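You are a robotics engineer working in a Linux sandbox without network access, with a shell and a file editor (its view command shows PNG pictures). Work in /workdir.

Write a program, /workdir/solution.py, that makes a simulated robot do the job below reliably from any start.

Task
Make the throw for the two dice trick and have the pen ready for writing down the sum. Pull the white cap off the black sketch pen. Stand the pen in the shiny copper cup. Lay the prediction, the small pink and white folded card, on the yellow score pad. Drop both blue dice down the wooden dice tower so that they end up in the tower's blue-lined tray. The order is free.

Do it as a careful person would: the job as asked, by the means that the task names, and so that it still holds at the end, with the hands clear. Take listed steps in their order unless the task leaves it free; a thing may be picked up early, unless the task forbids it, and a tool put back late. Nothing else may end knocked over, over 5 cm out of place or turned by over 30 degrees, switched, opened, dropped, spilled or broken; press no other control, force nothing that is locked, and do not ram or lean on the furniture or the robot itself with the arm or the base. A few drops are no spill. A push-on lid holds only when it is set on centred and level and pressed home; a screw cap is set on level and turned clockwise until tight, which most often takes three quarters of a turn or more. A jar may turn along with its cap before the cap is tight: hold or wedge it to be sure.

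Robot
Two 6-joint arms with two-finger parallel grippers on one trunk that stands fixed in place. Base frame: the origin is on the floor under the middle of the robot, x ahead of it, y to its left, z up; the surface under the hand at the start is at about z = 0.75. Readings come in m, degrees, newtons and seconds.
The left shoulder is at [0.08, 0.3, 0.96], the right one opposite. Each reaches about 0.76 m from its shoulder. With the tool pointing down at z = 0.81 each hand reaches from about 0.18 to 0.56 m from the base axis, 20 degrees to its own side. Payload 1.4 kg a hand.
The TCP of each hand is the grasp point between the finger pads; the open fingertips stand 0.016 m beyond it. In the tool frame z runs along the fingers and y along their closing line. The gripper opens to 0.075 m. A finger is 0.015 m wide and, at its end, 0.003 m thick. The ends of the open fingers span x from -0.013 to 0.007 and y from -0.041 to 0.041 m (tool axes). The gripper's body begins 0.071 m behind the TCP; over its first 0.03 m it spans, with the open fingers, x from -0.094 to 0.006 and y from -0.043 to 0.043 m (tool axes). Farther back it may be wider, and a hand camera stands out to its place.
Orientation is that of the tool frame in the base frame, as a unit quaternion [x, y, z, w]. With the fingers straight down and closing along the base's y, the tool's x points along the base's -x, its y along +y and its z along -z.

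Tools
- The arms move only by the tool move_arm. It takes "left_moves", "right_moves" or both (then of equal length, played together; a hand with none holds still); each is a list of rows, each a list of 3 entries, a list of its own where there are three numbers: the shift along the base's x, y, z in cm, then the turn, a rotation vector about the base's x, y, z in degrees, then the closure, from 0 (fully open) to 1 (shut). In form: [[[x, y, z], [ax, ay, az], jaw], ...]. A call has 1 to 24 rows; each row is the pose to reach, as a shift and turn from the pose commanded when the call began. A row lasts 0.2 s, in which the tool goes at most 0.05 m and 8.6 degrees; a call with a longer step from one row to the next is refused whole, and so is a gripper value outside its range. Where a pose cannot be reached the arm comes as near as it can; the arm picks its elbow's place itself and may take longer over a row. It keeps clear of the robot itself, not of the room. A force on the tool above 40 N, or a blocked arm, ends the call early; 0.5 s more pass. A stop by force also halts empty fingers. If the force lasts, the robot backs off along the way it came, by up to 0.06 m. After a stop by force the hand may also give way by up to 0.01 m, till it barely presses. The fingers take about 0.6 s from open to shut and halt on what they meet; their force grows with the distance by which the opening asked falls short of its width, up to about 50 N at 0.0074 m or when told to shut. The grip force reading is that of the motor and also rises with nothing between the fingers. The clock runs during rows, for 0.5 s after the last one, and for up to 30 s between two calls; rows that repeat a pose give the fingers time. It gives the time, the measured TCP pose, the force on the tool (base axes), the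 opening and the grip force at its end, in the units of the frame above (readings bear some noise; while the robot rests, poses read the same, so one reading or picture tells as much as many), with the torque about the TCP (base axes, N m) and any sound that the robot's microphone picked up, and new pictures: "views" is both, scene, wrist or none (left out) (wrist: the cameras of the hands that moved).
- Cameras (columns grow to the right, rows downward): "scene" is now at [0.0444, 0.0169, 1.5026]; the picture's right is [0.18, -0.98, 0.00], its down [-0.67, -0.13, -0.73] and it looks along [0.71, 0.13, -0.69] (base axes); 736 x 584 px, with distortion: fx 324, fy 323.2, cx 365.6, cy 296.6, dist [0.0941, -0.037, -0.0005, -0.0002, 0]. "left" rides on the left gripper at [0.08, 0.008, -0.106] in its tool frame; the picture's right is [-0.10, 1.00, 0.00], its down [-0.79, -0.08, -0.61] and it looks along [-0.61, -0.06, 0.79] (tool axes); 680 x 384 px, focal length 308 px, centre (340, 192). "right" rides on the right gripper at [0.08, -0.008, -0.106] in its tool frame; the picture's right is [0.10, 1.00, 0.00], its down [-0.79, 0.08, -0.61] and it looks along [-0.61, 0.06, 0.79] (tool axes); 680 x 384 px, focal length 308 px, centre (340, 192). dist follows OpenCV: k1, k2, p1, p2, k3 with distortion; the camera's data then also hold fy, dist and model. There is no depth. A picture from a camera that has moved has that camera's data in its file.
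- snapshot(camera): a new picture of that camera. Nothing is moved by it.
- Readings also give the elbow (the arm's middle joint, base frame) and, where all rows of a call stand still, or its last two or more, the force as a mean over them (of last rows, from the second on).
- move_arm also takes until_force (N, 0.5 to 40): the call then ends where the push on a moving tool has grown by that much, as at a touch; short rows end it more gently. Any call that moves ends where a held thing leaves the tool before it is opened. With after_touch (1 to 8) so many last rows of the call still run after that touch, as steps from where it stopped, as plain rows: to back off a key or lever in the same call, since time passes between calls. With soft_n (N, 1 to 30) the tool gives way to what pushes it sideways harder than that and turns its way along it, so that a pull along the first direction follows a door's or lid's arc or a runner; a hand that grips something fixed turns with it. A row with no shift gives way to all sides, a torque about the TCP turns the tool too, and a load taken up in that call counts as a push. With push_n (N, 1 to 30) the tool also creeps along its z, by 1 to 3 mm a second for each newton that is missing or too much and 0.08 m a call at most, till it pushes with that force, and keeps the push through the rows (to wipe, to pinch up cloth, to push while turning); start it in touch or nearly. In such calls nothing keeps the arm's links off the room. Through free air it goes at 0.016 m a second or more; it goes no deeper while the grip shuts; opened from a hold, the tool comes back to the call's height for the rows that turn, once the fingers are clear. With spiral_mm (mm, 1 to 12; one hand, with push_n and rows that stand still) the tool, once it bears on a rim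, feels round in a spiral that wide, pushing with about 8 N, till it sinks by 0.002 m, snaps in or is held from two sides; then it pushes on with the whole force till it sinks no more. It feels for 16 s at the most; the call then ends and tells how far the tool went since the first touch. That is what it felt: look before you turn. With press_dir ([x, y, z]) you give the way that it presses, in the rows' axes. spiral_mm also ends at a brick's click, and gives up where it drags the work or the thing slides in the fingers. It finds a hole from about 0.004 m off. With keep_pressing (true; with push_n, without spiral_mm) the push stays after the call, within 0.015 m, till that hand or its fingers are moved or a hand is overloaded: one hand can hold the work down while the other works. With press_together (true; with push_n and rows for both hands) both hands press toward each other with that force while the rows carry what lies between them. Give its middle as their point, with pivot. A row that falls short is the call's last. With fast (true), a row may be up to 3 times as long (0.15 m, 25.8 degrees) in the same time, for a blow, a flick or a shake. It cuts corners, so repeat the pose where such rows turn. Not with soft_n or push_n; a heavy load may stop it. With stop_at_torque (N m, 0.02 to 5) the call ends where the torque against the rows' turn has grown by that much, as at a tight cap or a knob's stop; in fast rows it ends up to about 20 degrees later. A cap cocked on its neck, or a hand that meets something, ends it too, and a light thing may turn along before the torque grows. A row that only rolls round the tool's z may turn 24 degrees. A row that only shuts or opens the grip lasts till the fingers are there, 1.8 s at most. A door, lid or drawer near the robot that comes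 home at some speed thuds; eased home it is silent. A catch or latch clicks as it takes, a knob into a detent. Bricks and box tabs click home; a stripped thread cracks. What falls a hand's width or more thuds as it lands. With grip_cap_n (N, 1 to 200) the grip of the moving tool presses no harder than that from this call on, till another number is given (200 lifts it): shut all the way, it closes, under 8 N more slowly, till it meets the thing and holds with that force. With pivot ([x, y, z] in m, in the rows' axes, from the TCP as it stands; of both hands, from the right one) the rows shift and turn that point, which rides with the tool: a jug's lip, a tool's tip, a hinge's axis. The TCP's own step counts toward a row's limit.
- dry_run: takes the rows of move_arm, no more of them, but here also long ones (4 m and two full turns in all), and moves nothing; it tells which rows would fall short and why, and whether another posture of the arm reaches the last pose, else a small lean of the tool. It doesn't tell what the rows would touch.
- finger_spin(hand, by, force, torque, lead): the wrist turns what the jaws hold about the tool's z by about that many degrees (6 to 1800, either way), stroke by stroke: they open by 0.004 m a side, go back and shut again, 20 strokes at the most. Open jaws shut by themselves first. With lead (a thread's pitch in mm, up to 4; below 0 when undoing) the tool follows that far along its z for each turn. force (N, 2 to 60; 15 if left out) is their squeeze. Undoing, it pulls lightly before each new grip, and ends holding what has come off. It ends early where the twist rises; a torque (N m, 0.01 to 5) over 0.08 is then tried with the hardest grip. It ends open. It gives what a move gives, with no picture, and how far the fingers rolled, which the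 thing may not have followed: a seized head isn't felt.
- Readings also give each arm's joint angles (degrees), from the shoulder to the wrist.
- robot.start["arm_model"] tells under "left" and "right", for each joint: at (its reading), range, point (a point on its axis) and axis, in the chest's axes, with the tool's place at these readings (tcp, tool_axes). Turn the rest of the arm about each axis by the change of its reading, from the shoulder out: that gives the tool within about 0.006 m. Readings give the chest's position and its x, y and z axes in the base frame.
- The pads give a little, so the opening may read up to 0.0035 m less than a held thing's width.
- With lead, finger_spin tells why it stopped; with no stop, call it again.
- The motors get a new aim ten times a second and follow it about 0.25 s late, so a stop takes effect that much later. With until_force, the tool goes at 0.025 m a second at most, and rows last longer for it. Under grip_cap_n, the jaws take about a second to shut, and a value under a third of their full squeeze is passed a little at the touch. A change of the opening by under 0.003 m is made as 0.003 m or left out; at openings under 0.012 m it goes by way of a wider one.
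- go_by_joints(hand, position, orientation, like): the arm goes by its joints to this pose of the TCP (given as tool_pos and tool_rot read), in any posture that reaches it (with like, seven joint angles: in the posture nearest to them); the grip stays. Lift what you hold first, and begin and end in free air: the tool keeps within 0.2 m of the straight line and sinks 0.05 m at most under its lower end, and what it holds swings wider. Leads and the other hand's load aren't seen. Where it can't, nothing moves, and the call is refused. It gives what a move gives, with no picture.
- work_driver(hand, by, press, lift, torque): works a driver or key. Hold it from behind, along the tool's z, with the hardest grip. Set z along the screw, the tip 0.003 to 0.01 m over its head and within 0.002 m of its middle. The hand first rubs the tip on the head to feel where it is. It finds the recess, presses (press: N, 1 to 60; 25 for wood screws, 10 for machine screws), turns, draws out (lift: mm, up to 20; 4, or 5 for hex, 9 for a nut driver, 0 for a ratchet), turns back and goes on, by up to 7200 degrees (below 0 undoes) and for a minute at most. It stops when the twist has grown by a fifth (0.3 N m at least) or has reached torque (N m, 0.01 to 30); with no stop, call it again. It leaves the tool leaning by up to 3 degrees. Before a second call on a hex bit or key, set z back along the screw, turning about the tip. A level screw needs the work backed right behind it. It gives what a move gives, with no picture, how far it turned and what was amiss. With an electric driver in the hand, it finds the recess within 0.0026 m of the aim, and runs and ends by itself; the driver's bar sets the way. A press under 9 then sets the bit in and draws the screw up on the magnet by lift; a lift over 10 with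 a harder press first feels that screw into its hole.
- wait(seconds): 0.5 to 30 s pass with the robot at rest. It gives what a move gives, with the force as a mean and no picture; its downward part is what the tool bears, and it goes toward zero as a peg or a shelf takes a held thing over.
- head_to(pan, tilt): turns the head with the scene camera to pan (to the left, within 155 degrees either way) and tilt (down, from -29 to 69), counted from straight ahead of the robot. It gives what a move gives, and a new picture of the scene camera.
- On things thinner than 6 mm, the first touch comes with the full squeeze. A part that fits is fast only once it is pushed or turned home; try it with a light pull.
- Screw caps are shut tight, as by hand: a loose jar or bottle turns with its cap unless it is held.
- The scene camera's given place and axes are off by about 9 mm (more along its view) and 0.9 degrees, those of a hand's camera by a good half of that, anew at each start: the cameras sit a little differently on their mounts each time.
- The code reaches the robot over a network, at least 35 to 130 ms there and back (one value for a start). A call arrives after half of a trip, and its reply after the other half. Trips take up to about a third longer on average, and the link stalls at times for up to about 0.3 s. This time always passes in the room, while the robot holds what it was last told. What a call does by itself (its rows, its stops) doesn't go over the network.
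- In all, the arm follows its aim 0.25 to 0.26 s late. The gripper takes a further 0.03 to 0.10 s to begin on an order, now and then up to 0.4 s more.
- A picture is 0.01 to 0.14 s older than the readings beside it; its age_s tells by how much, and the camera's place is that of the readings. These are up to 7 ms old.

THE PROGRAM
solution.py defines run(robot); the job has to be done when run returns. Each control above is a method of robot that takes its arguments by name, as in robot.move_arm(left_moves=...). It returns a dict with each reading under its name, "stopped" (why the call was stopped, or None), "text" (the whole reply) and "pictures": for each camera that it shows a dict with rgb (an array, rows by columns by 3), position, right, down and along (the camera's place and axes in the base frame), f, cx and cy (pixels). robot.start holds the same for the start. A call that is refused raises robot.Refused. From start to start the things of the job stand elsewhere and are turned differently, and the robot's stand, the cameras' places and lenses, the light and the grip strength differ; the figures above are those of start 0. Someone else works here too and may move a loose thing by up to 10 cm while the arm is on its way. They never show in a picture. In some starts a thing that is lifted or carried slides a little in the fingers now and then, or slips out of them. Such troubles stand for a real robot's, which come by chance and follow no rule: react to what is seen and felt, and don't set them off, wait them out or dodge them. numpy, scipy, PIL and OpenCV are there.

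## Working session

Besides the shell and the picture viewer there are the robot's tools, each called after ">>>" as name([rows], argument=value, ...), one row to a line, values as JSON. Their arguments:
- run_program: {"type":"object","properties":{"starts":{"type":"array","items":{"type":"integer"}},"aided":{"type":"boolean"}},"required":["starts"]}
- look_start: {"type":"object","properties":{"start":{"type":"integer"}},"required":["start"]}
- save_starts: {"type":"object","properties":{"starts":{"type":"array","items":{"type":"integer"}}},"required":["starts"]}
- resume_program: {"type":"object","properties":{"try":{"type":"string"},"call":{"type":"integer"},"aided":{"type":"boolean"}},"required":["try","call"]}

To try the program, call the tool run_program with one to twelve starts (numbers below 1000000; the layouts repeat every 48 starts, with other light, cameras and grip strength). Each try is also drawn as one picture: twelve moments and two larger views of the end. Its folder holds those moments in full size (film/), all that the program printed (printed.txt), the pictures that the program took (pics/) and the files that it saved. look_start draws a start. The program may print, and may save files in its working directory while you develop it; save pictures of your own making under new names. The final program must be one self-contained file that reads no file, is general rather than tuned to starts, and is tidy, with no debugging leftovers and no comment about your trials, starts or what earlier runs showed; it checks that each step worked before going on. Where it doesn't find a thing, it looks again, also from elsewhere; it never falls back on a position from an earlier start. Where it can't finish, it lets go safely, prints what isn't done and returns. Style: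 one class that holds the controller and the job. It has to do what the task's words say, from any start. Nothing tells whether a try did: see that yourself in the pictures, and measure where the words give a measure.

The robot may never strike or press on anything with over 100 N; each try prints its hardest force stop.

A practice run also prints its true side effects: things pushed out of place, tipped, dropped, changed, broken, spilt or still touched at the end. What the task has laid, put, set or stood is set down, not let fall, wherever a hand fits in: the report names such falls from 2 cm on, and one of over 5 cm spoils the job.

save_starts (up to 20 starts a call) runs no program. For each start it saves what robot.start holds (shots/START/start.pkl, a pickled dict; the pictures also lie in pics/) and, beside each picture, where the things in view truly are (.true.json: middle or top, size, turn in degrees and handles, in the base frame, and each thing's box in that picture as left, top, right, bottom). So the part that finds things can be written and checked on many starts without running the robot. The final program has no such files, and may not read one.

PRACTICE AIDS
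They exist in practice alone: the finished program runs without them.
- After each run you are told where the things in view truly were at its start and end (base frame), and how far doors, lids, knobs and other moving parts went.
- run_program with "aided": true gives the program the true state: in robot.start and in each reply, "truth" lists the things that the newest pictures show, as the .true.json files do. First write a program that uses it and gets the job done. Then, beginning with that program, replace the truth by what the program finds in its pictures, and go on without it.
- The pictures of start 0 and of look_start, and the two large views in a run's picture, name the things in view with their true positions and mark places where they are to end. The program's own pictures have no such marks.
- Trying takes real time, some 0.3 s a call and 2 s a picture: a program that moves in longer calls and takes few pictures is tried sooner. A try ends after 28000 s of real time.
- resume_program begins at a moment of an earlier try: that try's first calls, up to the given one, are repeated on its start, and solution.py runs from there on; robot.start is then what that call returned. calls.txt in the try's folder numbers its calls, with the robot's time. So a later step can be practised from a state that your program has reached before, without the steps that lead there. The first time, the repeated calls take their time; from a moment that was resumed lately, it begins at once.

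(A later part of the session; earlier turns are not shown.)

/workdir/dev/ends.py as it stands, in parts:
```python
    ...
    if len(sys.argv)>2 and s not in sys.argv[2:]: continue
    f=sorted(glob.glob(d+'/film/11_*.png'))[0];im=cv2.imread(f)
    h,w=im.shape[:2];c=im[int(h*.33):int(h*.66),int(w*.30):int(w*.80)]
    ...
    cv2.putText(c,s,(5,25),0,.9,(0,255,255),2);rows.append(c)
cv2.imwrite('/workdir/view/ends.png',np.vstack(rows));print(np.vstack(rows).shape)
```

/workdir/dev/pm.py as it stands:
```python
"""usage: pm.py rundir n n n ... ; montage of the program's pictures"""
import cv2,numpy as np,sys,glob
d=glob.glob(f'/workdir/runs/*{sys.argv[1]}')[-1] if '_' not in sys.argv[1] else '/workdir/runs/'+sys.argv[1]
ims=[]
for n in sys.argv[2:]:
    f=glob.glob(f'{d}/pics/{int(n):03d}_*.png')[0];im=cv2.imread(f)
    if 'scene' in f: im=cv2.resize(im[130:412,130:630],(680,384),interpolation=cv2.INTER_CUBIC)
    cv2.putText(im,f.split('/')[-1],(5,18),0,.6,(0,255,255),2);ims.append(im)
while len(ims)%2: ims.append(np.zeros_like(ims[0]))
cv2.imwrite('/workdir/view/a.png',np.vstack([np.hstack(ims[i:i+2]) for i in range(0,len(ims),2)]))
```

>>> run_program(starts=[43216,43217,43218,43219,43220,43221,43222,43223,43224,43245])

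```text
start 43216: the program ran to its end; ended at 549 s after 210 calls; force stops 0; side effects: none; picture: runs/066_start43216/film.png
truly, at the start (base frame, m): black sketch pen middle [0.395, 0.144, 0.755], turned -85.0 degrees; copper cup top [0.537, 0.302, 0.754], turned -3.0 degrees; folded card middle [0.526, 0.384, 0.75], turned 64.0 degrees; score pad middle [0.674, 0.137, 0.754], turned -178.0 degrees; blue die middle [0.528, 0.068, 0.759], turned -163.0 degrees; dice tower middle [0.562, -0.244, 0.865], turned -178.0 degrees; blue die middle [0.684, -0.015, 0.759], turned 100.0 degrees; pen cap middle [0.39, 0.201, 0.755], turned -85.0 degrees; conjuring cup middle [0.537, 0.302, 0.79], turned -3.0 degrees; paper drawer middle [0.479, -0.5, 0.643], slid to 0.0 (shut 0.0, open 0.3)
truly, at the end (base frame, m): black sketch pen middle [0.535, 0.305, 0.818], turned 118.0 degrees; copper cup top [0.537, 0.302, 0.754], turned -3.0 degrees; folded card middle [0.66, 0.152, 0.758], turned 99.0 degrees; score pad middle [0.674, 0.137, 0.754], turned -178.0 degrees; blue die middle [0.531, -0.226, 0.765], turned -154.0 degrees; dice tower middle [0.562, -0.244, 0.865], turned -178.0 degrees; blue die middle [0.584, -0.189, 0.765], turned -120.0 degrees; dice tray middle [0.395, 0.785, 0.769], turned -88.0 degrees; dice drawer middle [0.479, 0.6, 0.643], slid to 0.0 (shut 0.0, open 0.3)
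truly, parts that move: paper drawer slides from 0 (shut) to 300 (open) mm: 0 at the start, 0 to 0 on the way, 0 at the end; folded card leaf turns from -50 (shut) to 120 (open) degrees: 0.3 at the start, -4.5 to 1.3 on the way, -1.9 at the end; dice drawer slides from 0 (shut) to 300 (open) mm: 0 at the start, 0 to 0 on the way, 0 at the end; card box right tab turns from 90 (shut) to 95 (open) degrees: 80 at the start, 80 to 80 on the way, 80 at the end; card box tongue turns from 0 (shut) to 95 (open) degrees: -7 at the start, -7 to -7 on the way, -7 at the end; card box flap turns from 0 (shut) to 90 (open) degrees: 37 at the start, 37 to 37 on the way, 37 at the end; number nine tile turns from 0 (shut) to 118 (open) degrees: -0 at the start, -0 to -0 on the way, -0 at the end; number eight tile turns from 0 (shut) to 118 (open) degrees: -0 at the start, -0 to -0 on the way, -0 at the end
Done: both dice down the tower, into its tray
Done: the tower in its place
Done: the card on the pad
Done: the cap off the pen and the pen in the cup

start 43217: the program ran to its end; ended at 588 s after 225 calls; force stops 0; side effects: none; picture: runs/066_start43217/film.png
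truly, at the start (base frame, m): black sketch pen middle [0.395, 0.094, 0.755], turned -85.0 degrees; folded card middle [0.458, 0.107, 0.75], turned -164.0 degrees; score pad middle [0.627, 0.242, 0.754], turned -31.0 degrees; blue die middle [0.436, -0.142, 0.759], turned -173.0 degrees; dice tower middle [0.543, -0.335, 0.865], turned -30.0 degrees; blue die middle [0.657, -0.074, 0.759], turned 131.0 degrees; conjuring cup middle [0.325, 0.256, 0.79], turned 53.0 degrees; pen cap middle [0.39, 0.151, 0.755], turned -85.0 degrees; folded card leaf middle [0.456, 0.114, 0.764], turned to 0.3 degrees (shut -50.0, open 120.0); paper drawer middle [0.479, -0.55, 0.643], slid to 0.0 (shut 0.0, open 0.3); dice drawer middle [0.479, 0.55, 0.643], slid to 0.0 (shut 0.0, open 0.3); white die middle [0.585, 0.645, 0.758], turned -40.0 degrees
truly, at the end (base frame, m): black sketch pen middle [0.326, 0.28, 0.815], turned 80.0 degrees; folded card middle [0.614, 0.226, 0.758], turned 131.0 degrees; score pad middle [0.627, 0.242, 0.754], turned -31.0 degrees; blue die middle [0.541, -0.338, 0.765], turned 58.0 degrees; dice tower middle [0.543, -0.335, 0.865], turned -30.0 degrees; blue die middle [0.558, -0.355, 0.765], turned 120.0 degrees; dice tray middle [0.395, 0.735, 0.769], turned -88.0 degrees; conjuring cup middle [0.325, 0.256, 0.79], turned 53.0 degrees; dice drawer middle [0.479, 0.55, 0.643], slid to 0.0 (shut 0.0, open 0.3); paper drawer middle [0.479, -0.55, 0.643], slid to 0.0 (shut 0.0, open 0.3)
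truly, parts that move: folded card leaf turns from -50 (shut) to 120 (open) degrees: 0.3 at the start, 0.3 to 2.5 on the way, 0.9 at the end; paper drawer slides from 0 (shut) to 300 (open) mm: 0 at the start, 0 to 0 on the way, 0 at the end; dice drawer slides from 0 (shut) to 300 (open) mm: 0 at the start, 0 to 0 on the way, 0 at the end; card box tongue turns from 0 (shut) to 95 (open) degrees: -7 at the start, -7 to -7 on the way, -7 at the end; card box flap turns from 0 (shut) to 90 (open) degrees: 37 at the start, 37 to 37 on the way, 37 at the end; number nine tile turns from 0 (shut) to 118 (open) degrees: -0 at the start, -0 to -0 on the way, -0 at the end; number eight tile turns from 0 (shut) to 118 (open) degrees: -0 at the start, -0 to -0 on the way, -0 at the end; number seven tile turns from 0 (shut) to 118 (open) degrees: -0 at the start, -0 to -0 on the way, -0 at the end
Setback: the first die has been moved
Done: both dice down the tower, into its tray
Done: the tower in its place
Done: the card on the pad
Done: the cap off the pen and the pen in the cup

start 43218: the program ran to its end; ended at 582 s after 223 calls; force stops 0; side effects: none; picture: runs/066_start43218/film.png
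truly, at the start (base frame, m): black sketch pen middle [0.445, 0.094, 0.755], turned -85.0 degrees; folded card middle [0.569, 0.329, 0.75], turned -149.0 degrees; score pad middle [0.609, 0.18, 0.754], turned -149.0 degrees; blue die middle [0.5, 0.002, 0.759], turned 143.0 degrees; dice tower middle [0.609, -0.184, 0.865], turned -78.0 degrees; blue die middle [0.711, -0.037, 0.759], turned 153.0 degrees; conjuring cup middle [0.415, 0.241, 0.79], turned 13.0 degrees; pen cap middle [0.44, 0.151, 0.755], turned -85.0 degrees; folded card leaf middle [0.566, 0.336, 0.764], turned to 0.3 degrees (shut -50.0, open 120.0); paper drawer middle [0.529, -0.55, 0.643], slid to 0.0 (shut 0.0, open 0.3); dice drawer middle [0.529, 0.55, 0.643], slid to 0.0 (shut 0.0, open 0.3); white die middle [0.635, 0.645, 0.758], turned -40.0 degrees
truly, at the end (base frame, m): black sketch pen middle [0.412, 0.243, 0.818], turned -121.0 degrees; folded card middle [0.619, 0.178, 0.758], turned -142.0 degrees; score pad middle [0.609, 0.18, 0.754], turned -149.0 degrees; blue die middle [0.546, -0.206, 0.765], turned 50.0 degrees; dice tower middle [0.609, -0.184, 0.865], turned -78.0 degrees; blue die middle [0.524, -0.186, 0.765], turned 14.0 degrees; dice tray middle [0.445, 0.735, 0.769], turned -88.0 degrees; conjuring cup middle [0.415, 0.241, 0.79], turned 13.0 degrees
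truly, parts that move: folded card leaf turns from -50 (shut) to 120 (open) degrees: 0.3 at the start, -4.2 to 1.1 on the way, 1.1 at the end; paper drawer slides from 0 (shut) to 300 (open) mm: 0 at the start, 0 to 0 on the way, 0 at the end; dice drawer slides from 0 (shut) to 300 (open) mm: 0 at the start, 0 to 0 on the way, 0 at the end; number nine tile turns from 0 (shut) to 118 (open) degrees: -0 at the start, -0 to -0 on the way, -0 at the end; number eight tile turns from 0 (shut) to 118 (open) degrees: -0 at the start, -0 to -0 on the way, -0 at the end; card box flap turns from 0 (shut) to 90 (open) degrees: 37 at the start, 37 to 37 on the way, 37 at the end; card box tongue turns from 0 (shut) to 95 (open) degrees: -7 at the start, -7 to -7 on the way, -7 at the end
Done: both dice down the tower, into its tray
Done: the tower in its place
Done: the card on the pad
Done: the cap off the pen and the pen in the cup

start 43219: the program ran to its end; ended at 490 s after 188 calls; force stops 0; side effects: none; picture: runs/066_start43219/film.png
truly, at the start (base frame, m): black sketch pen middle [0.345, 0.144, 0.755], turned -85.0 degrees; copper cup top [0.344, 0.302, 0.754], turned 24.0 degrees; folded card middle [0.414, 0.184, 0.75], turned -135.0 degrees; score pad middle [0.549, 0.27, 0.754], turned 8.0 degrees; blue die middle [0.436, 0.105, 0.759], turned 169.0 degrees; dice tower middle [0.537, -0.219, 0.865], turned -174.0 degrees; blue die middle [0.52, 0.061, 0.759], turned 127.0 degrees; conjuring cup middle [0.344, 0.302, 0.79], turned 24.0 degrees; folded card leaf middle [0.409, 0.189, 0.764], turned to 0.3 degrees (shut -50.0, open 120.0); pen cap middle [0.34, 0.201, 0.755], turned -85.0 degrees; paper drawer middle [0.429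, -0.5, 0.643], slid to 0.0 (shut 0.0, open 0.3)
truly, at the end (base frame, m): black sketch pen middle [0.344, 0.304, 0.818], turned 101.0 degrees; folded card middle [0.536, 0.263, 0.758], turned 70.0 degrees; score pad middle [0.549, 0.27, 0.754], turned 8.0 degrees; blue die middle [0.558, -0.15, 0.765], turned -77.0 degrees; dice tower middle [0.537, -0.219, 0.865], turned -174.0 degrees; blue die middle [0.546, -0.125, 0.765], turned -153.0 degrees; conjuring cup middle [0.344, 0.302, 0.79], turned 24.0 degrees; dice tray middle [0.345, 0.785, 0.769], turned -88.0 degrees; dice drawer middle [0.429, 0.6, 0.643], slid to 0.0 (shut 0.0, open 0.3); coin middle [0.46, -0.75, 0.751], turned -90.0 degrees; paper drawer middle [0.429, -0.5, 0.643], slid to 0.0 (shut 0.0, open 0.3); coin middle [0.485, -0.722, 0.751], turned -10.0 degrees; white die middle [0.5, 0.75, 0.758], turned -78.0 degrees; white die middle [0.535, 0.695, 0.758], turned -40.0 degrees; coin middle [0.472, -0.782, 0.751], turned -50.0 degrees
truly, parts that move: folded card leaf turns from -50 (shut) to 120 (open) degrees: 0.3 at the start, 0.3 to 3.4 on the way, 0.5 at the end; paper drawer slides from 0 (shut) to 300 (open) mm: 0 at the start, 0 to 0 on the way, 0 at the end; dice drawer slides from 0 (shut) to 300 (open) mm: 0 at the start, 0 to 0 on the way, 0 at the end; card box tongue turns from 0 (shut) to 95 (open) degrees: -7 at the start, -7 to -7 on the way, -7 at the end; card box flap turns from 0 (shut) to 90 (open) degrees: 37 at the start, 37 to 37 on the way, 37 at the end; card box right tab turns from 90 (shut) to 95 (open) degrees: 80 at the start, 80 to 80 on the way, 80 at the end; number nine tile turns from 0 (shut) to 118 (open) degrees: -0 at the start, -0 to -0 on the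 way, -0 at the end; number eight tile turns from 0 (shut) to 118 (open) degrees: -0 at the start, -0 to -0 on the way, -0 at the end
Done: both dice down the tower, into its tray
Done: the tower in its place
Done: the card on the pad
Done: the cap off the pen and the pen in the cup

start 43220: the program ran to its end; ended at 484 s after 181 calls; force stops 0; side effects: none; picture: runs/066_start43220/film.png
truly, at the start (base frame, m): black sketch pen middle [0.345, 0.144, 0.755], turned -85.0 degrees; copper cup top [0.275, 0.246, 0.754], turned 102.0 degrees; folded card middle [0.477, 0.399, 0.75], turned 174.0 degrees; score pad middle [0.58, 0.138, 0.754], turned -133.0 degrees; blue die middle [0.482, -0.067, 0.759], turned 178.0 degrees; dice tower middle [0.533, -0.295, 0.865], turned -138.0 degrees; blue die middle [0.676, 0.005, 0.759], turned -83.0 degrees; conjuring cup middle [0.275, 0.246, 0.79], turned 102.0 degrees; pen cap middle [0.34, 0.201, 0.755], turned -85.0 degrees; folded card leaf middle [0.478, 0.406, 0.764], turned to 0.3 degrees (shut -50.0, open 120.0); paper drawer middle [0.429, -0.5, 0.643], slid to 0.0 (shut 0.0, open 0.3); card box tongue middle [0.794, -0.186, 0.769], turned to -7.0 degrees (shut 0.0, open 95.0); card box flap middle [0.793, -0.185, 0.758], turned to 37.0 degrees (shut 0.0, open 90.0)
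truly, at the end (base frame, m): black sketch pen middle [0.274, 0.243, 0.818], turned 100.0 degrees; copper cup top [0.275, 0.246, 0.754], turned 102.0 degrees; folded card middle [0.559, 0.142, 0.758], turned 101.0 degrees; score pad middle [0.58, 0.138, 0.754], turned -133.0 degrees; blue die middle [0.522, -0.236, 0.765], turned 138.0 degrees; dice tower middle [0.533, -0.295, 0.865], turned -138.0 degrees; blue die middle [0.484, -0.219, 0.765], turned -173.0 degrees; dice tray middle [0.345, 0.785, 0.769], turned -88.0 degrees; conjuring cup middle [0.275, 0.246, 0.79], turned 102.0 degrees; dice drawer middle [0.429, 0.6, 0.643], slid to 0.0 (shut 0.0, open 0.3); coin middle [0.46, -0.75, 0.751], turned -90.0 degrees; paper drawer middle [0.429, -0.5, 0.643], slid to 0.0 (shut 0.0, open 0.3); coin middle [0.485, -0.722, 0.751], turned -10.0 degrees; white die middle [0.5, 0.75, 0.758], turned -78.0 degrees; coin middle [0.472, -0.782, 0.751], turned -50.0 degrees; white die middle [0.535, 0.695, 0.758], turned -40.0 degrees
truly, parts that move: folded card leaf turns from -50 (shut) to 120 (open) degrees: 0.3 at the start, 0.3 to 3.7 on the way, 0.6 at the end; paper drawer slides from 0 (shut) to 300 (open) mm: 0 at the start, 0 to 0 on the way, 0 at the end; card box tongue turns from 0 (shut) to 95 (open) degrees: -7 at the start, -7 to -7 on the way, -7 at the end; card box flap turns from 0 (shut) to 90 (open) degrees: 37 at the start, 37 to 37 on the way, 37 at the end; dice drawer slides from 0 (shut) to 300 (open) mm: 0 at the start, 0 to 0 on the way, 0 at the end; card box right tab turns from 90 (shut) to 95 (open) degrees: 80 at the start, 80 to 80 on the way, 80 at the end; dice cage turns from 0 (shut) to 180 (open) degrees: 0 at the start, 0 to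 0 on the way, 0 at the end; number nine tile turns from 0 (shut) to 118 (open) degrees: -0 at the start, -0 to -0 on the way, -0 at the end
Done: both dice down the tower, into its tray
Done: the tower in its place
Done: the card on the pad
Done: the cap off the pen and the pen in the cup

start 43221: the program ran to its end; ended at 652 s after 243 calls; force stops 0; side effects: none; picture: runs/066_start43221/film.png
truly, at the start (base frame, m): black sketch pen middle [0.445, 0.094, 0.755], turned -85.0 degrees; copper cup top [0.492, 0.246, 0.754], turned 10.0 degrees; folded card middle [0.595, 0.367, 0.75], turned 120.0 degrees; score pad middle [0.596, 0.048, 0.754], turned -39.0 degrees; blue die middle [0.581, -0.091, 0.759], turned -101.0 degrees; dice tower middle [0.667, -0.31, 0.865], turned 169.0 degrees; blue die middle [0.716, -0.061, 0.759], turned 56.0 degrees; conjuring cup middle [0.492, 0.246, 0.79], turned 10.0 degrees; pen cap middle [0.44, 0.151, 0.755], turned -85.0 degrees; folded card leaf middle [0.602, 0.371, 0.764], turned to 0.3 degrees (shut -50.0, open 120.0); paper drawer middle [0.529, -0.55, 0.643], slid to 0.0 (shut 0.0, open 0.3); dice drawer middle [0.529, 0.55, 0.643], slid to 0.0 (shut 0.0, open 0.3); white die middle [0.635, 0.645, 0.758], turned -40.0 degrees
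truly, at the end (base frame, m): black sketch pen middle [0.493, 0.249, 0.818], turned 101.0 degrees; folded card middle [0.582, 0.034, 0.758], turned 132.0 degrees; score pad middle [0.596, 0.048, 0.754], turned -39.0 degrees; blue die middle [0.674, -0.209, 0.765], turned 166.0 degrees; dice tower middle [0.672, -0.301, 0.865], turned 169.0 degrees; blue die middle [0.701, -0.205, 0.765], turned 79.0 degrees; dice tray middle [0.445, 0.735, 0.769], turned -88.0 degrees
truly, parts that move: folded card leaf turns from -50 (shut) to 120 (open) degrees: 0.3 at the start, 0.3 to 4.2 on the way, 0.9 at the end; paper drawer slides from 0 (shut) to 300 (open) mm: 0 at the start, 0 to 0 on the way, 0 at the end; dice drawer slides from 0 (shut) to 300 (open) mm: 0 at the start, 0 to 0 on the way, 0 at the end; card box tongue turns from 0 (shut) to 95 (open) degrees: -7 at the start, -7 to -7 on the way, -7 at the end; card box flap turns from 0 (shut) to 90 (open) degrees: 37 at the start, 37 to 37 on the way, 37 at the end; card box right tab turns from 90 (shut) to 95 (open) degrees: 80 at the start, 80 to 80 on the way, 80 at the end; number nine tile turns from 0 (shut) to 118 (open) degrees: -0 at the start, -0 to -0 on the way, -0 at the end; number eight tile turns from 0 (shut) to 118 (open) degrees: -0 at the start, -0 to -0 on the way, -0 at the end
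Done: both dice down the tower, into its tray
Done: the tower in its place
Done: the card on the pad
Done: the cap off the pen and the pen in the cup

start 43222: the program ran to its end; ended at 786 s after 292 calls; force stops 0; side effects: none; picture: runs/066_start43222/film.png
truly, at the start (base frame, m): black sketch pen middle [0.345, 0.094, 0.755], turned -85.0 degrees; copper cup top [0.423, 0.313, 0.754], turned -172.0 degrees; folded card middle [0.459, 0.177, 0.75], turned -168.0 degrees; score pad middle [0.614, 0.241, 0.754], turned -126.0 degrees; blue die middle [0.388, -0.031, 0.759], turned 93.0 degrees; dice tower middle [0.56, -0.3, 0.865], turned 6.0 degrees; blue die middle [0.539, -0.098, 0.759], turned 153.0 degrees; conjuring cup middle [0.423, 0.313, 0.79], turned -172.0 degrees; folded card leaf middle [0.458, 0.184, 0.764], turned to 0.3 degrees (shut -50.0, open 120.0); pen cap middle [0.34, 0.151, 0.755], turned -85.0 degrees; dice drawer middle [0.429, 0.55, 0.643], slid to 0.0 (shut 0.0, open 0.3); card box right tab middle [0.774, -0.256, 0.76], turned to 80.0 degrees (shut 90.0, open 95.0); card box tongue middle [0.794, -0.236, 0.769], turned to -7.0 degrees (shut 0.0, open 95.0); card box flap middle [0.793, -0.235, 0.758], turned to 37.0 degrees (shut 0.0, open 90.0); card box middle [0.824, -0.277, 0.76], turned -144.0 degrees
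truly, at the end (base frame, m): black sketch pen middle [0.426, 0.336, 0.814], turned -99.0 degrees; folded card middle [0.597, 0.241, 0.758], turned 115.0 degrees; score pad middle [0.614, 0.241, 0.754], turned -126.0 degrees; blue die middle [0.536, -0.389, 0.765], turned -107.0 degrees; dice tower middle [0.536, -0.298, 0.865], turned 5.0 degrees; blue die middle [0.515, -0.389, 0.765], turned 98.0 degrees; dice tray middle [0.345, 0.735, 0.769], turned -88.0 degrees; conjuring cup middle [0.423, 0.313, 0.79], turned -172.0 degrees; paper drawer middle [0.429, -0.55, 0.643], slid to 0.0 (shut 0.0, open 0.3); dice drawer middle [0.429, 0.55, 0.643], slid to 0.0 (shut 0.0, open 0.3); white die middle [0.5, 0.7, 0.758], turned -78.0 degrees; white die middle [0.535, 0.645, 0.758], turned -40.0 degrees; coin middle [0.46, -0.8, 0.751], turned -90.0 degrees; coin middle [0.485, -0.772, 0.751], turned -10.0 degrees
truly, parts that move: folded card leaf turns from -50 (shut) to 120 (open) degrees: 0.3 at the start, 0.3 to 1.2 on the way, 0.8 at the end; dice drawer slides from 0 (shut) to 300 (open) mm: 0 at the start, 0 to 0 on the way, 0 at the end; card box right tab turns from 90 (shut) to 95 (open) degrees: 80 at the start, 80 to 80 on the way, 80 at the end; card box tongue turns from 0 (shut) to 95 (open) degrees: -7 at the start, -7 to -7 on the way, -7 at the end; card box flap turns from 0 (shut) to 90 (open) degrees: 37 at the start, 37 to 37 on the way, 37 at the end; paper drawer slides from 0 (shut) to 300 (open) mm: 0 at the start, 0 to 0 on the way, 0 at the end; dice cage turns from 0 (shut) to 180 (open) degrees: 0 at the start, 0 to 0 on the way, 0 at the end; number nine tile turns from 0 (shut) to 118 (open) degrees: -0 at the start, -0 to -0 on the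 way, -0 at the end
Setback: the cap hasn't come off in the hand
Done: both dice down the tower, into its tray
Done: the tower in its place
Done: the card on the pad
Done: the cap off the pen and the pen in the cup

start 43223: the program ran to its end; ended at 630 s after 228 calls; force stops 0; side effects: none; picture: runs/066_start43223/film.png
truly, at the start (base frame, m): black sketch pen middle [0.445, 0.094, 0.755], turned -85.0 degrees; folded card middle [0.56, 0.214, 0.75], turned -59.0 degrees; score pad middle [0.727, 0.138, 0.754], turned -64.0 degrees; blue die middle [0.523, 0.093, 0.759], turned 160.0 degrees; dice tower middle [0.712, -0.231, 0.865], turned 103.0 degrees; blue die middle [0.674, -0.043, 0.759], turned -135.0 degrees; conjuring cup middle [0.429, 0.264, 0.79], turned 3.0 degrees; pen cap middle [0.44, 0.151, 0.755], turned -85.0 degrees; folded card leaf middle [0.553, 0.211, 0.764], turned to 0.3 degrees (shut -50.0, open 120.0); paper drawer middle [0.529, -0.55, 0.643], slid to 0.0 (shut 0.0, open 0.3); dice drawer middle [0.529, 0.55, 0.643], slid to 0.0 (shut 0.0, open 0.3); white die middle [0.635, 0.645, 0.758], turned -40.0 degrees
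truly, at the end (base frame, m): black sketch pen middle [0.427, 0.267, 0.818], turned -120.0 degrees; folded card middle [0.725, 0.15, 0.758], turned -2.0 degrees; score pad middle [0.727, 0.138, 0.754], turned -64.0 degrees; dice tower middle [0.705, -0.226, 0.865], turned 104.0 degrees; blue die middle [0.818, -0.195, 0.765], turned -59.0 degrees; dice tray middle [0.445, 0.735, 0.769], turned -88.0 degrees; conjuring cup middle [0.429, 0.264, 0.79], turned 3.0 degrees
truly, parts that move: folded card leaf turns from -50 (shut) to 120 (open) degrees: 0.3 at the start, -2.4 to 1 on the way, 1 at the end; paper drawer slides from 0 (shut) to 300 (open) mm: 0 at the start, 0 to 0 on the way, 0 at the end; dice drawer slides from 0 (shut) to 300 (open) mm: 0 at the start, 0 to 0 on the way, 0 at the end; card box tongue turns from 0 (shut) to 95 (open) degrees: -7 at the start, -7 to -7 on the way, -7 at the end; number nine tile turns from 0 (shut) to 118 (open) degrees: -0 at the start, -0 to -0 on the way, -0 at the end; card box flap turns from 0 (shut) to 90 (open) degrees: 37 at the start, 37 to 37 on the way, 37 at the end; number eight tile turns from 0 (shut) to 118 (open) degrees: -0 at the start, -0 to -0 on the way, -0 at the end
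Done: both dice down the tower, into its tray
Done: the tower in its place
Done: the card on the pad
Done: the cap off the pen and the pen in the cup

start 43224: the program ran to its end; ended at 453 s after 177 calls; force stops 0; side effects: none; picture: runs/066_start43224/film.png
truly, at the start (base frame, m): black sketch pen middle [0.395, 0.144, 0.755], turned -85.0 degrees; copper cup top [0.517, 0.209, 0.754], turned 113.0 degrees; folded card middle [0.5, 0.383, 0.75], turned 9.0 degrees; score pad middle [0.662, 0.063, 0.754], turned 7.0 degrees; blue die middle [0.543, 0.051, 0.759], turned -75.0 degrees; dice tower middle [0.577, -0.282, 0.865], turned -42.0 degrees; blue die middle [0.567, -0.09, 0.759], turned 59.0 degrees; pen cap middle [0.39, 0.201, 0.755], turned -85.0 degrees; folded card leaf middle [0.501, 0.375, 0.764], turned to 0.3 degrees (shut -50.0, open 120.0); conjuring cup middle [0.517, 0.209, 0.79], turned 113.0 degrees; paper drawer middle [0.479, -0.5, 0.643], slid to 0.0 (shut 0.0, open 0.3); dice drawer middle [0.479, 0.6, 0.643], slid to 0.0 (shut 0.0, open 0.3)
truly, at the end (base frame, m): black sketch pen middle [0.517, 0.212, 0.818], turned 103.0 degrees; copper cup top [0.517, 0.209, 0.754], turned 113.0 degrees; folded card middle [0.664, 0.072, 0.758], turned -13.0 degrees; score pad middle [0.662, 0.063, 0.754], turned 7.0 degrees; blue die middle [0.541, -0.367, 0.765], turned 42.0 degrees; dice tower middle [0.577, -0.282, 0.865], turned -42.0 degrees; blue die middle [0.548, -0.331, 0.765], turned -76.0 degrees; dice tray middle [0.395, 0.785, 0.769], turned -88.0 degrees; paper drawer middle [0.479, -0.5, 0.643], slid to 0.0 (shut 0.0, open 0.3); coin middle [0.51, -0.75, 0.751], turned -90.0 degrees
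truly, parts that move: folded card leaf turns from -50 (shut) to 120 (open) degrees: 0.3 at the start, 0.3 to 1.2 on the way, 1 at the end; paper drawer slides from 0 (shut) to 300 (open) mm: 0 at the start, 0 to 0 on the way, 0 at the end; dice drawer slides from 0 (shut) to 300 (open) mm: 0 at the start, 0 to 0 on the way, 0 at the end; card box tongue turns from 0 (shut) to 95 (open) degrees: -7 at the start, -7 to -7 on the way, -7 at the end; card box flap turns from 0 (shut) to 90 (open) degrees: 37 at the start, 37 to 37 on the way, 37 at the end; card box right tab turns from 90 (shut) to 95 (open) degrees: 80 at the start, 80 to 80 on the way, 80 at the end
Done: both dice down the tower, into its tray
Done: the tower in its place
Done: the card on the pad
Done: the cap off the pen and the pen in the cup

start 43245: the program ran to its end; ended at 526 s after 200 calls; force stops 0; side effects: none; picture: runs/066_start43245/film.png
truly, at the start (base frame, m): black sketch pen middle [0.283, 0.346, 0.755], turned -40.0 degrees; score pad middle [0.494, 0.526, 0.754], turned 111.0 degrees; blue die middle [0.359, 0.23, 0.759], turned 95.0 degrees; dice tower middle [0.748, 0.266, 0.865], turned -117.0 degrees; pen cap middle [0.24, 0.383, 0.755], turned -40.0 degrees; conjuring cup middle [0.168, 0.527, 0.79], turned 24.0 degrees; playing card middle [0.665, 0.617, 0.771], turned -38.0 degrees; playing card middle [0.665, 0.617, 0.77], turned -38.0 degrees; playing card middle [0.665, 0.617, 0.769], turned -38.0 degrees; playing card middle [0.665, 0.617, 0.769], turned -38.0 degrees; playing card middle [0.664, 0.617, 0.768], turned -38.0 degrees; playing card middle [0.664, 0.617, 0.765], turned -38.0 degrees; playing card middle [0.665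, 0.617, 0.766], turned -38.0 degrees; playing card middle [0.664, 0.617, 0.766], turned -38.0 degrees; playing card middle [0.664, 0.617, 0.763], turned -38.0 degrees; playing card middle [0.664, 0.617, 0.762], turned -38.0 degrees
truly, at the end (base frame, m): black sketch pen middle [0.145, 0.536, 0.815], turned -178.0 degrees; copper cup top [0.168, 0.527, 0.754], turned 24.0 degrees; folded card middle [0.503, 0.516, 0.758], turned 176.0 degrees; score pad middle [0.494, 0.526, 0.754], turned 111.0 degrees; blue die middle [0.71, 0.303, 0.765], turned -20.0 degrees; dice tower middle [0.748, 0.266, 0.865], turned -117.0 degrees; blue die middle [0.675, 0.265, 0.765], turned -149.0 degrees; dice tray middle [-0.17, 0.799, 0.769], turned -43.0 degrees; white die middle [-0.035, 0.884, 0.758], turned -33.0 degrees
truly, parts that move: folded card leaf turns from -50 (shut) to 120 (open) degrees: 0.3 at the start, -2.8 to 4.8 on the way, 0.7 at the end; paper drawer slides from 0 (shut) to 300 (open) mm: 0 at the start, 0 to 0 on the way, 0 at the end; card box tongue turns from 0 (shut) to 95 (open) degrees: -7 at the start, -7 to -7 on the way, -7 at the end; card box right tab turns from 90 (shut) to 95 (open) degrees: 80 at the start, 80 to 80 on the way, 80 at the end; card box flap turns from 0 (shut) to 90 (open) degrees: 37 at the start, 37 to 37 on the way, 37 at the end; number nine tile turns from 0 (shut) to 118 (open) degrees: -0 at the start, -0 to -0 on the way, -0 at the end; dice drawer slides from 0 (shut) to 300 (open) mm: 0 at the start, 0 to 0 on the way, 0 at the end; number eight tile turns from 0 (shut) to 118 (open) degrees: -0 at the start, -0 to -0 on the way, -0 at the end
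Done: both dice down the tower, into its tray
Done: the tower in its place
Done: the card on the pad
Done: the cap off the pen and the pen in the cup
```

```bash
cd /workdir; cmp solution.py runs/066_start43216/solution.py && echo same; python3 - <<'E'
import numpy as np,glob,cv2
R={43216:((.562,-.244,-178),[(.531,-.226),(.584,-.189)],(.674,.137,-178),(.66,.152)),
43217:((.543,-.335,-30),[(.541,-.338),(.558,-.355)],(.627,.242,-31),(.614,.226)),
43218:((.609,-.184,-78),[(.546,-.206),(.524,-.186)],(.609,.18,-149),(.619,.178)),
43219:((.537,-.219,-174),[(.558,-.15),(.546,-.125)],(.549,.27,8),(.536,.263)),
43220:((.533,-.295,-138),[(.522,-.236),(.484,-.219)],(.58,.138,-133),(.559,.142)),
43221:((.672,-.301,169),[(.674,-.209),(.701,-.205)],(.596,.048,-39),(.582,.034)),
43222:((.536,-.298,5),[(.536,-.389),(.515,-.389)],(.614,.241,-126),(.597,.241)),
43223:((.705,-.226,104),[(.818,-.195)],(.727,.138,-64),(.725,.15)),
43224:((.577,-.282,-42),[(.541,-.367),(.548,-.331)],(.662,.063,7),(.664,.072)),
43245:((.748,.266,-117),[(.71,.303),(.675,.265)],(.494,.526,111),(.503,.516))}
def loc(f,p):
    a=np.radians(f[2]);d=np.subtract(p,f[:2]);return (1e3*np.array([[np.cos(a),np.sin(a)],[-np.sin(a),np.cos(a)]])@d).round().astype(int).tolist()
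for s,(t,d,p,c) in R.items(): print(s,'dice in tower frame',[loc(t,x) for x in d],'card in pad frame',loc(p,c))
ims=[]
for d in sorted(glob.glob('runs/066_start*')):
    im=cv2.imread(sorted(glob.glob(d+'/film/11_*.png'))[0]);h,w=im.shape[:2]
    c=cv2.resize(im[int(h*.31):int(h*.68),int(w*.28):int(w*.82)],None,fx=2.1,fy=2.1,interpolation=cv2.INTER_CUBIC);c=np.clip(255*(c/255.)**.75,0,255).astype(np.uint8)
    cv2.putText(c,d[-5:],(5,25),0,.8,(0,255,255),2);ims.append(c)
cv2.imwrite('view/ends.png',np.vstack([np.hstack(ims[i:i+2]) for i in range(0,10,2)]))
E
for s in 43222 43223; do ls runs/066_start$s/pics | grep png | tr '\n' ' '; echo; done; grep -v "move_arm$\|snapshot$" runs/066_start43222/calls.txt
```

```text
same
43216 dice in tower frame [[30, -19], [-24, -54]] card in pad frame [13, -15]
43217 dice in tower frame [[0, -4], [23, -10]] card in pad frame [-3, -20]
43218 dice in tower frame [[8, -66], [-16, -84]] card in pad frame [-8, 7]
43219 dice in tower frame [[-28, -66], [-19, -93]] card in pad frame [-14, -5]
43220 dice in tower frame [[-31, -51], [-14, -89]] card in pad frame [11, -18]
43221 dice in tower frame [[16, -91], [-10, -100]] card in pad frame [-2, -20]
43222 dice in tower frame [[-8, -91], [-29, -89]] card in pad frame [10, -14]
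43223 dice in tower frame [[3, -117]] card in pad frame [-12, 3]
43224 dice in tower frame [[30, -87], [11, -56]] card in pad frame [3, 9]
43245 dice in tower frame [[-16, -51], [34, -65]] card in pad frame [-13, -5]
000_left.png 000_right.png 000_scene.png 004_scene.png 005_scene.png 008_left.png 010_left.png 017_right.png 020_right.png 023_scene.png 027_right.png 028_scene.png 034_left.png 035_scene.png 038_left.png 040_scene.png 047_left.png 048_scene.png 054_left.png 055_scene.png 071_scene.png 075_right.png 076_scene.png 084_left.png 085_scene.png 088_left.png 089_scene.png 094_left.png 095_scene.png 100_left.png 101_scene.png 115_scene.png 119_right.png 125_left.png 127_left.png 129_left.png 132_left.png 134_left.png 138_right.png 140_right.png 142_right.png 144_right.png 148_right.png 149_scene.png 154_right.png 155_scene.png 164_right.png 165_scene.png 167_scene.png 170_right.png 174_right.png 175_scene.png 178_right.png 179_scene.png 187_right.png 189_scene.png 191_scene.png 193_left.png 194_scene.png 197_left.png 198_scene.png 201_left.png 202_scene.png 207_left.png 208_scene.png 213_left.png 214_scene.png 219_scene.png 221_left.png 222_scene.png 227_right.png 228_scene.png 231_right.png 232_scene.png 237_right.png 241_left.png 257_right.png 266_scene.png 269_right.png 270_scene.png 273_right.png 274_scene.png 278_right.png 279_scene.png 284_right.png 288_left.png 297_left.png 304_left.png 315_left.png 317_scene.png 320_left.png 321_scene.png 327_scene.png 
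000_left.png 000_right.png 000_scene.png 004_scene.png 005_scene.png 008_left.png 010_left.png 017_right.png 019_right.png 023_scene.png 027_right.png 029_scene.png 035_right.png 037_scene.png 050_right.png 051_scene.png 055_scene.png 058_left.png 059_scene.png 065_right.png 067_scene.png 072_right.png 074_scene.png 080_right.png 081_scene.png 087_right.png 088_scene.png 106_scene.png 110_right.png 111_scene.png 114_right.png 115_scene.png 118_right.png 119_scene.png 124_right.png 125_scene.png 128_right.png 129_scene.png 146_scene.png 150_right.png 151_scene.png 154_right.png 155_scene.png 166_right.png 167_scene.png 169_scene.png 171_left.png 172_scene.png 175_left.png 176_scene.png 179_left.png 180_scene.png 185_left.png 186_scene.png 193_left.png 194_scene.png 200_scene.png 202_left.png 203_scene.png 208_right.png 209_scene.png 212_right.png 213_scene.png 218_right.png 221_left.png 228_left.png 236_left.png 247_left.png 248_scene.png 252_left.png 253_scene.png 259_scene.png 
3 9.9 s head_to
216 620.2 s wait
219 624.1 s go_by_joints
221 626.9 s go_by_joints
```

View /workdir/view/ends.png

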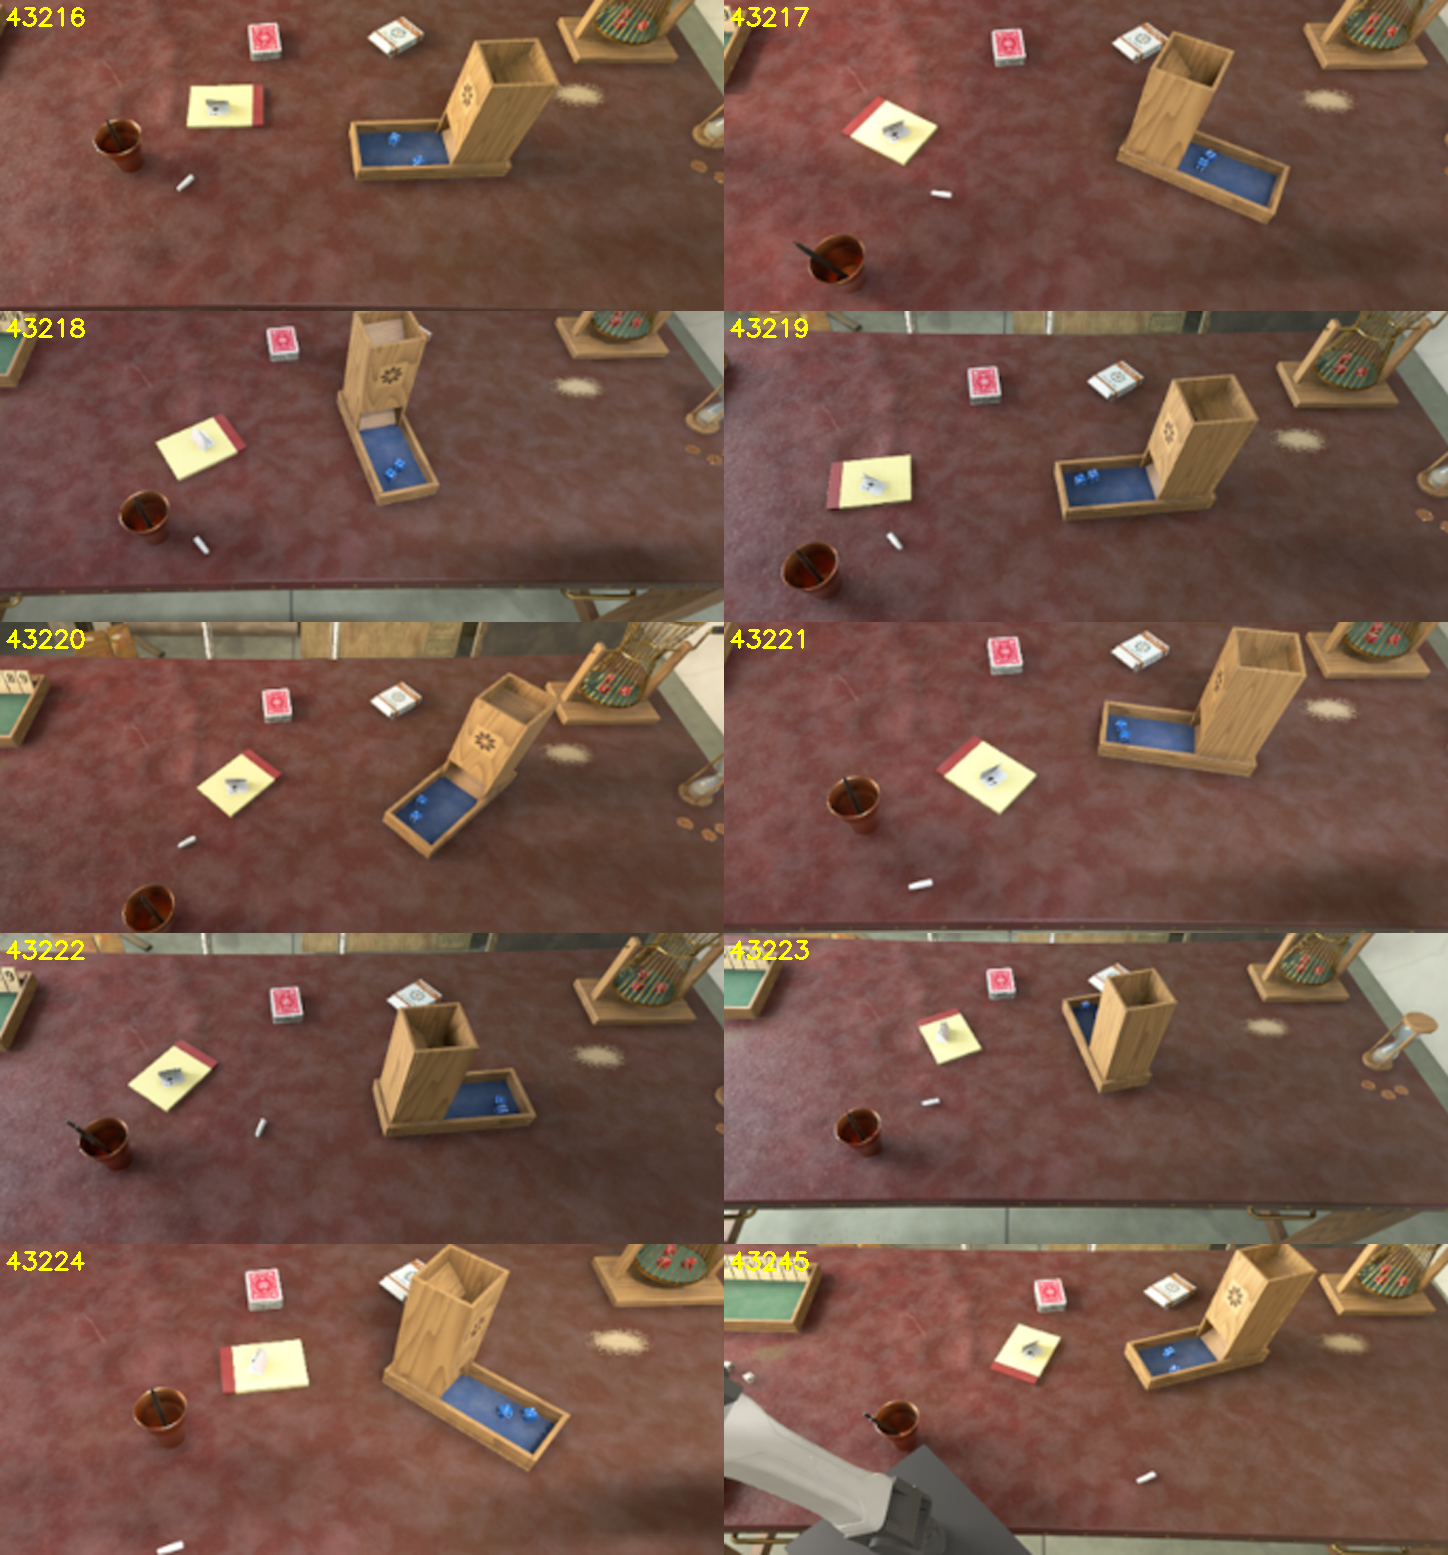

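```bash
cd /workdir; python3 dev/pm.py 066_start43223 146 151; cp view/a.png view/b.png; python3 dev/pm.py 066_start43222 115 119 241 257 266 288; python3 -c "
import cv2,numpy as np
a=cv2.imread('view/b.png');b=cv2.imread('view/a.png');cv2.imwrite('view/c.png',np.vstack([a,b]))"; sed -n 205,232p runs/066_start43222/calls.txt | tr '\n' ';'; cat runs/066_start43222/printed.txt
```

```text
205 598.7 s move_arm;206 599.6 s move_arm;207 601.3 s move_arm;208 604.8 s move_arm;209 608.2 s move_arm;210 609.2 s move_arm;211 611.6 s move_arm;212 613.0 s move_arm;213 614.7 s move_arm;214 615.9 s move_arm;215 618.6 s move_arm;216 620.2 s wait;217 621.4 s move_arm;218 623.3 s move_arm;219 624.1 s go_by_joints;220 626.1 s move_arm;221 626.9 s go_by_joints;222 630.5 s move_arm;223 633.9 s move_arm;224 637.0 s move_arm;225 637.9 s move_arm;226 640.3 s move_arm;227 641.7 s move_arm;228 643.1 s move_arm;229 645.1 s move_arm;230 646.3 s move_arm;231 648.4 s move_arm;232 654.1 s move_arm;Setback: the cap hasn't come off in the hand
Done: both dice down the tower, into its tray
Done: the tower in its place
Done: the card on the pad
Done: the cap off the pen and the pen in the cup
```

View /workdir/view/c.png

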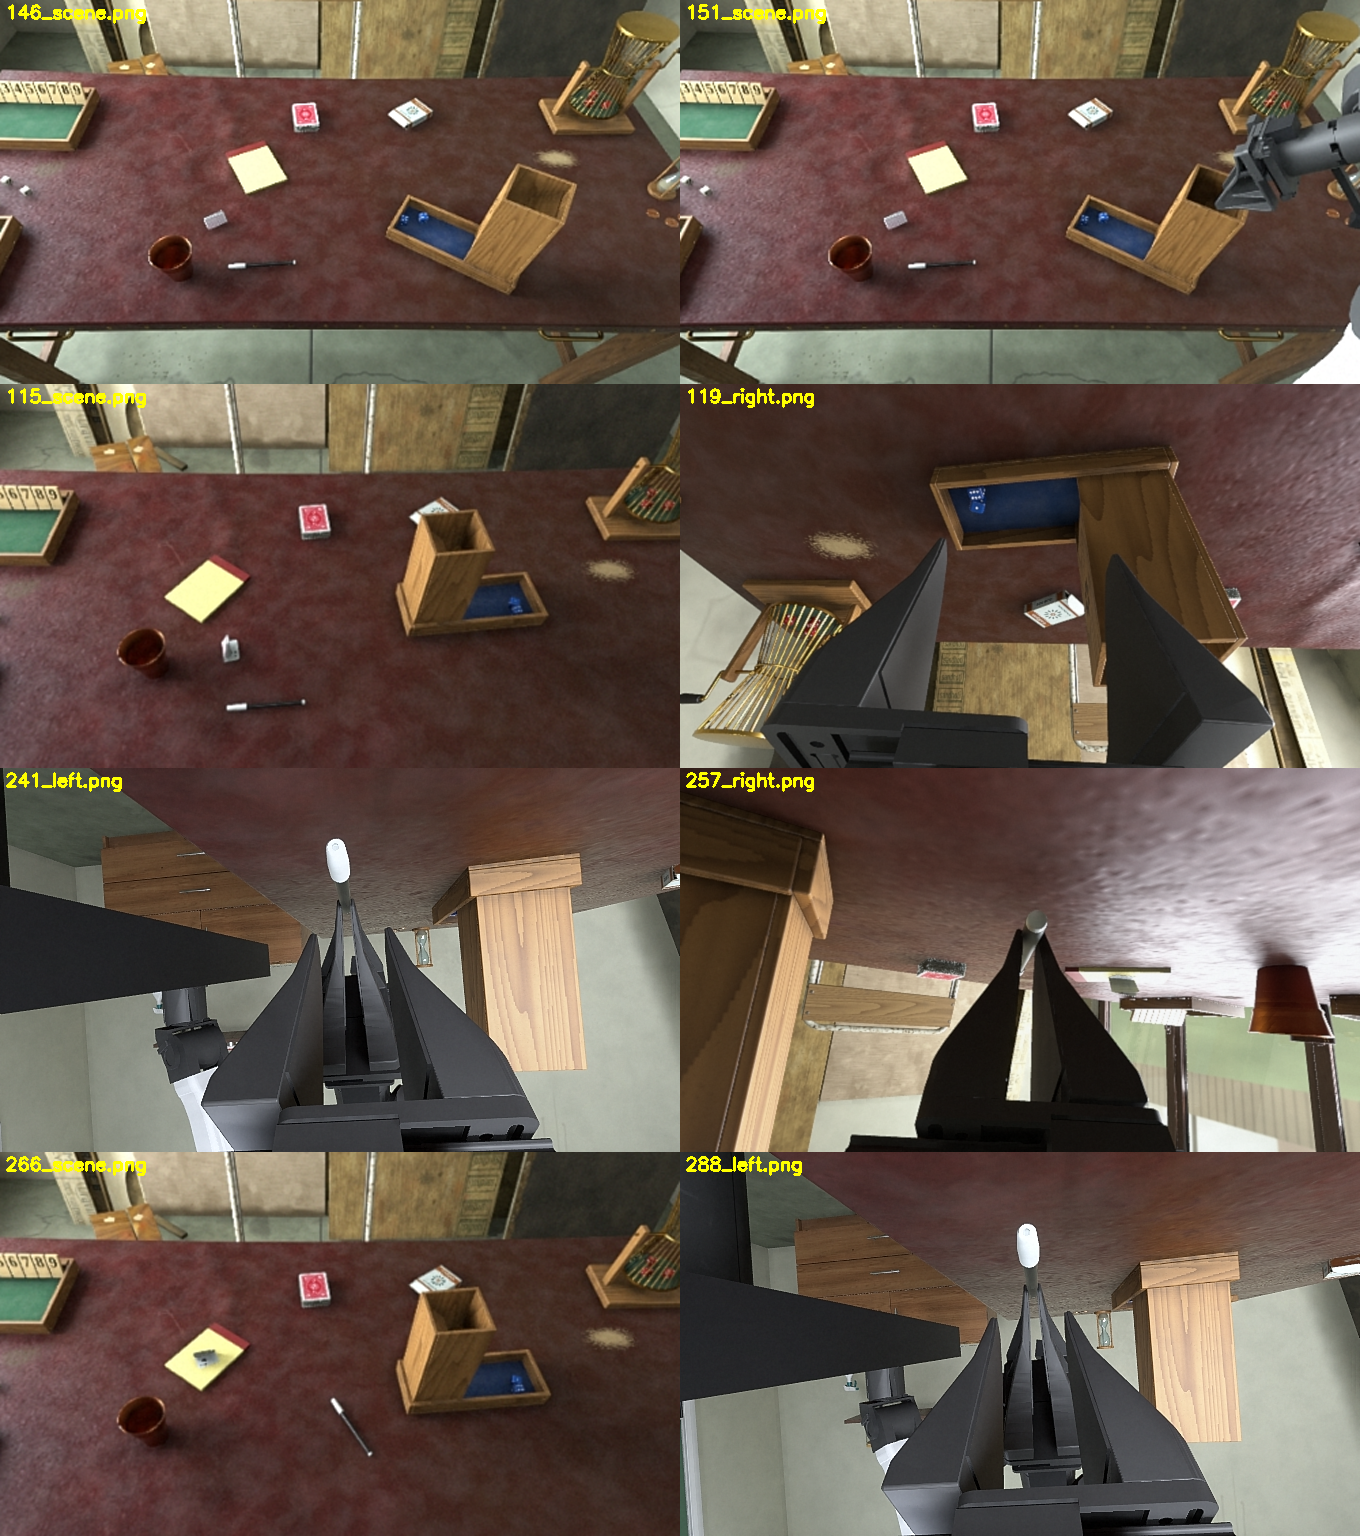

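```bash
cd /workdir; python3 - <<'E'
import glob,cv2,numpy as np,os
rows=[]
for d in sorted(glob.glob('runs/066_start*')):
    fs=sorted(glob.glob(d+'/pics/*.png'));N=[(int(os.path.basename(f)[:3]),f) for f in fs]
    sv=[f for i,(n,f) in enumerate(N) if 'scene' in f and n>15 and ('scene' in N[i-1][1] or n-N[i-1][0]>2)]
    print(d[-5:],[os.path.basename(f)[:3] for f in sv])
    ims=[]
    for f in sv[:9]:
        c=cv2.imread(f)[185:365,215:545];c=np.clip(255*(c/255.)**.8,0,255).astype(np.uint8);cv2.putText(c,d[-5:]+' '+os.path.basename(f)[:3],(3,14),0,.45,(0,255,255),1);ims.append(c)
    while len(ims)%5: ims.append(np.zeros_like(ims[0]))
    rows+=[np.hstack(ims[i:i+5]) for i in range(0,len(ims),5)]
h=(len(rows)+1)//2
cv2.imwrite('view/a.png',np.vstack(rows[:h]));cv2.imwrite('view/b.png',np.vstack(rows[h:]));print(len(rows))
E
```

```text
43216 ['023', '076', '097', '143', '174', '236']
43217 ['023', '073', '093', '123', '162', '189', '251']
43218 ['022', '073', '096', '122', '161', '190', '252']
43219 ['023', '073', '118', '150', '214']
43220 ['023', '070', '114', '147', '208']
43221 ['021', '049', '097', '117', '161', '187', '214', '273']
43222 ['023', '071', '115', '167', '191', '219', '266', '327']
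43223 ['023', '055', '106', '146', '169', '200', '259']
43224 ['022', '070', '108', '141', '204']
43245 ['026', '063', '096', '126', '150', '221']
17
```

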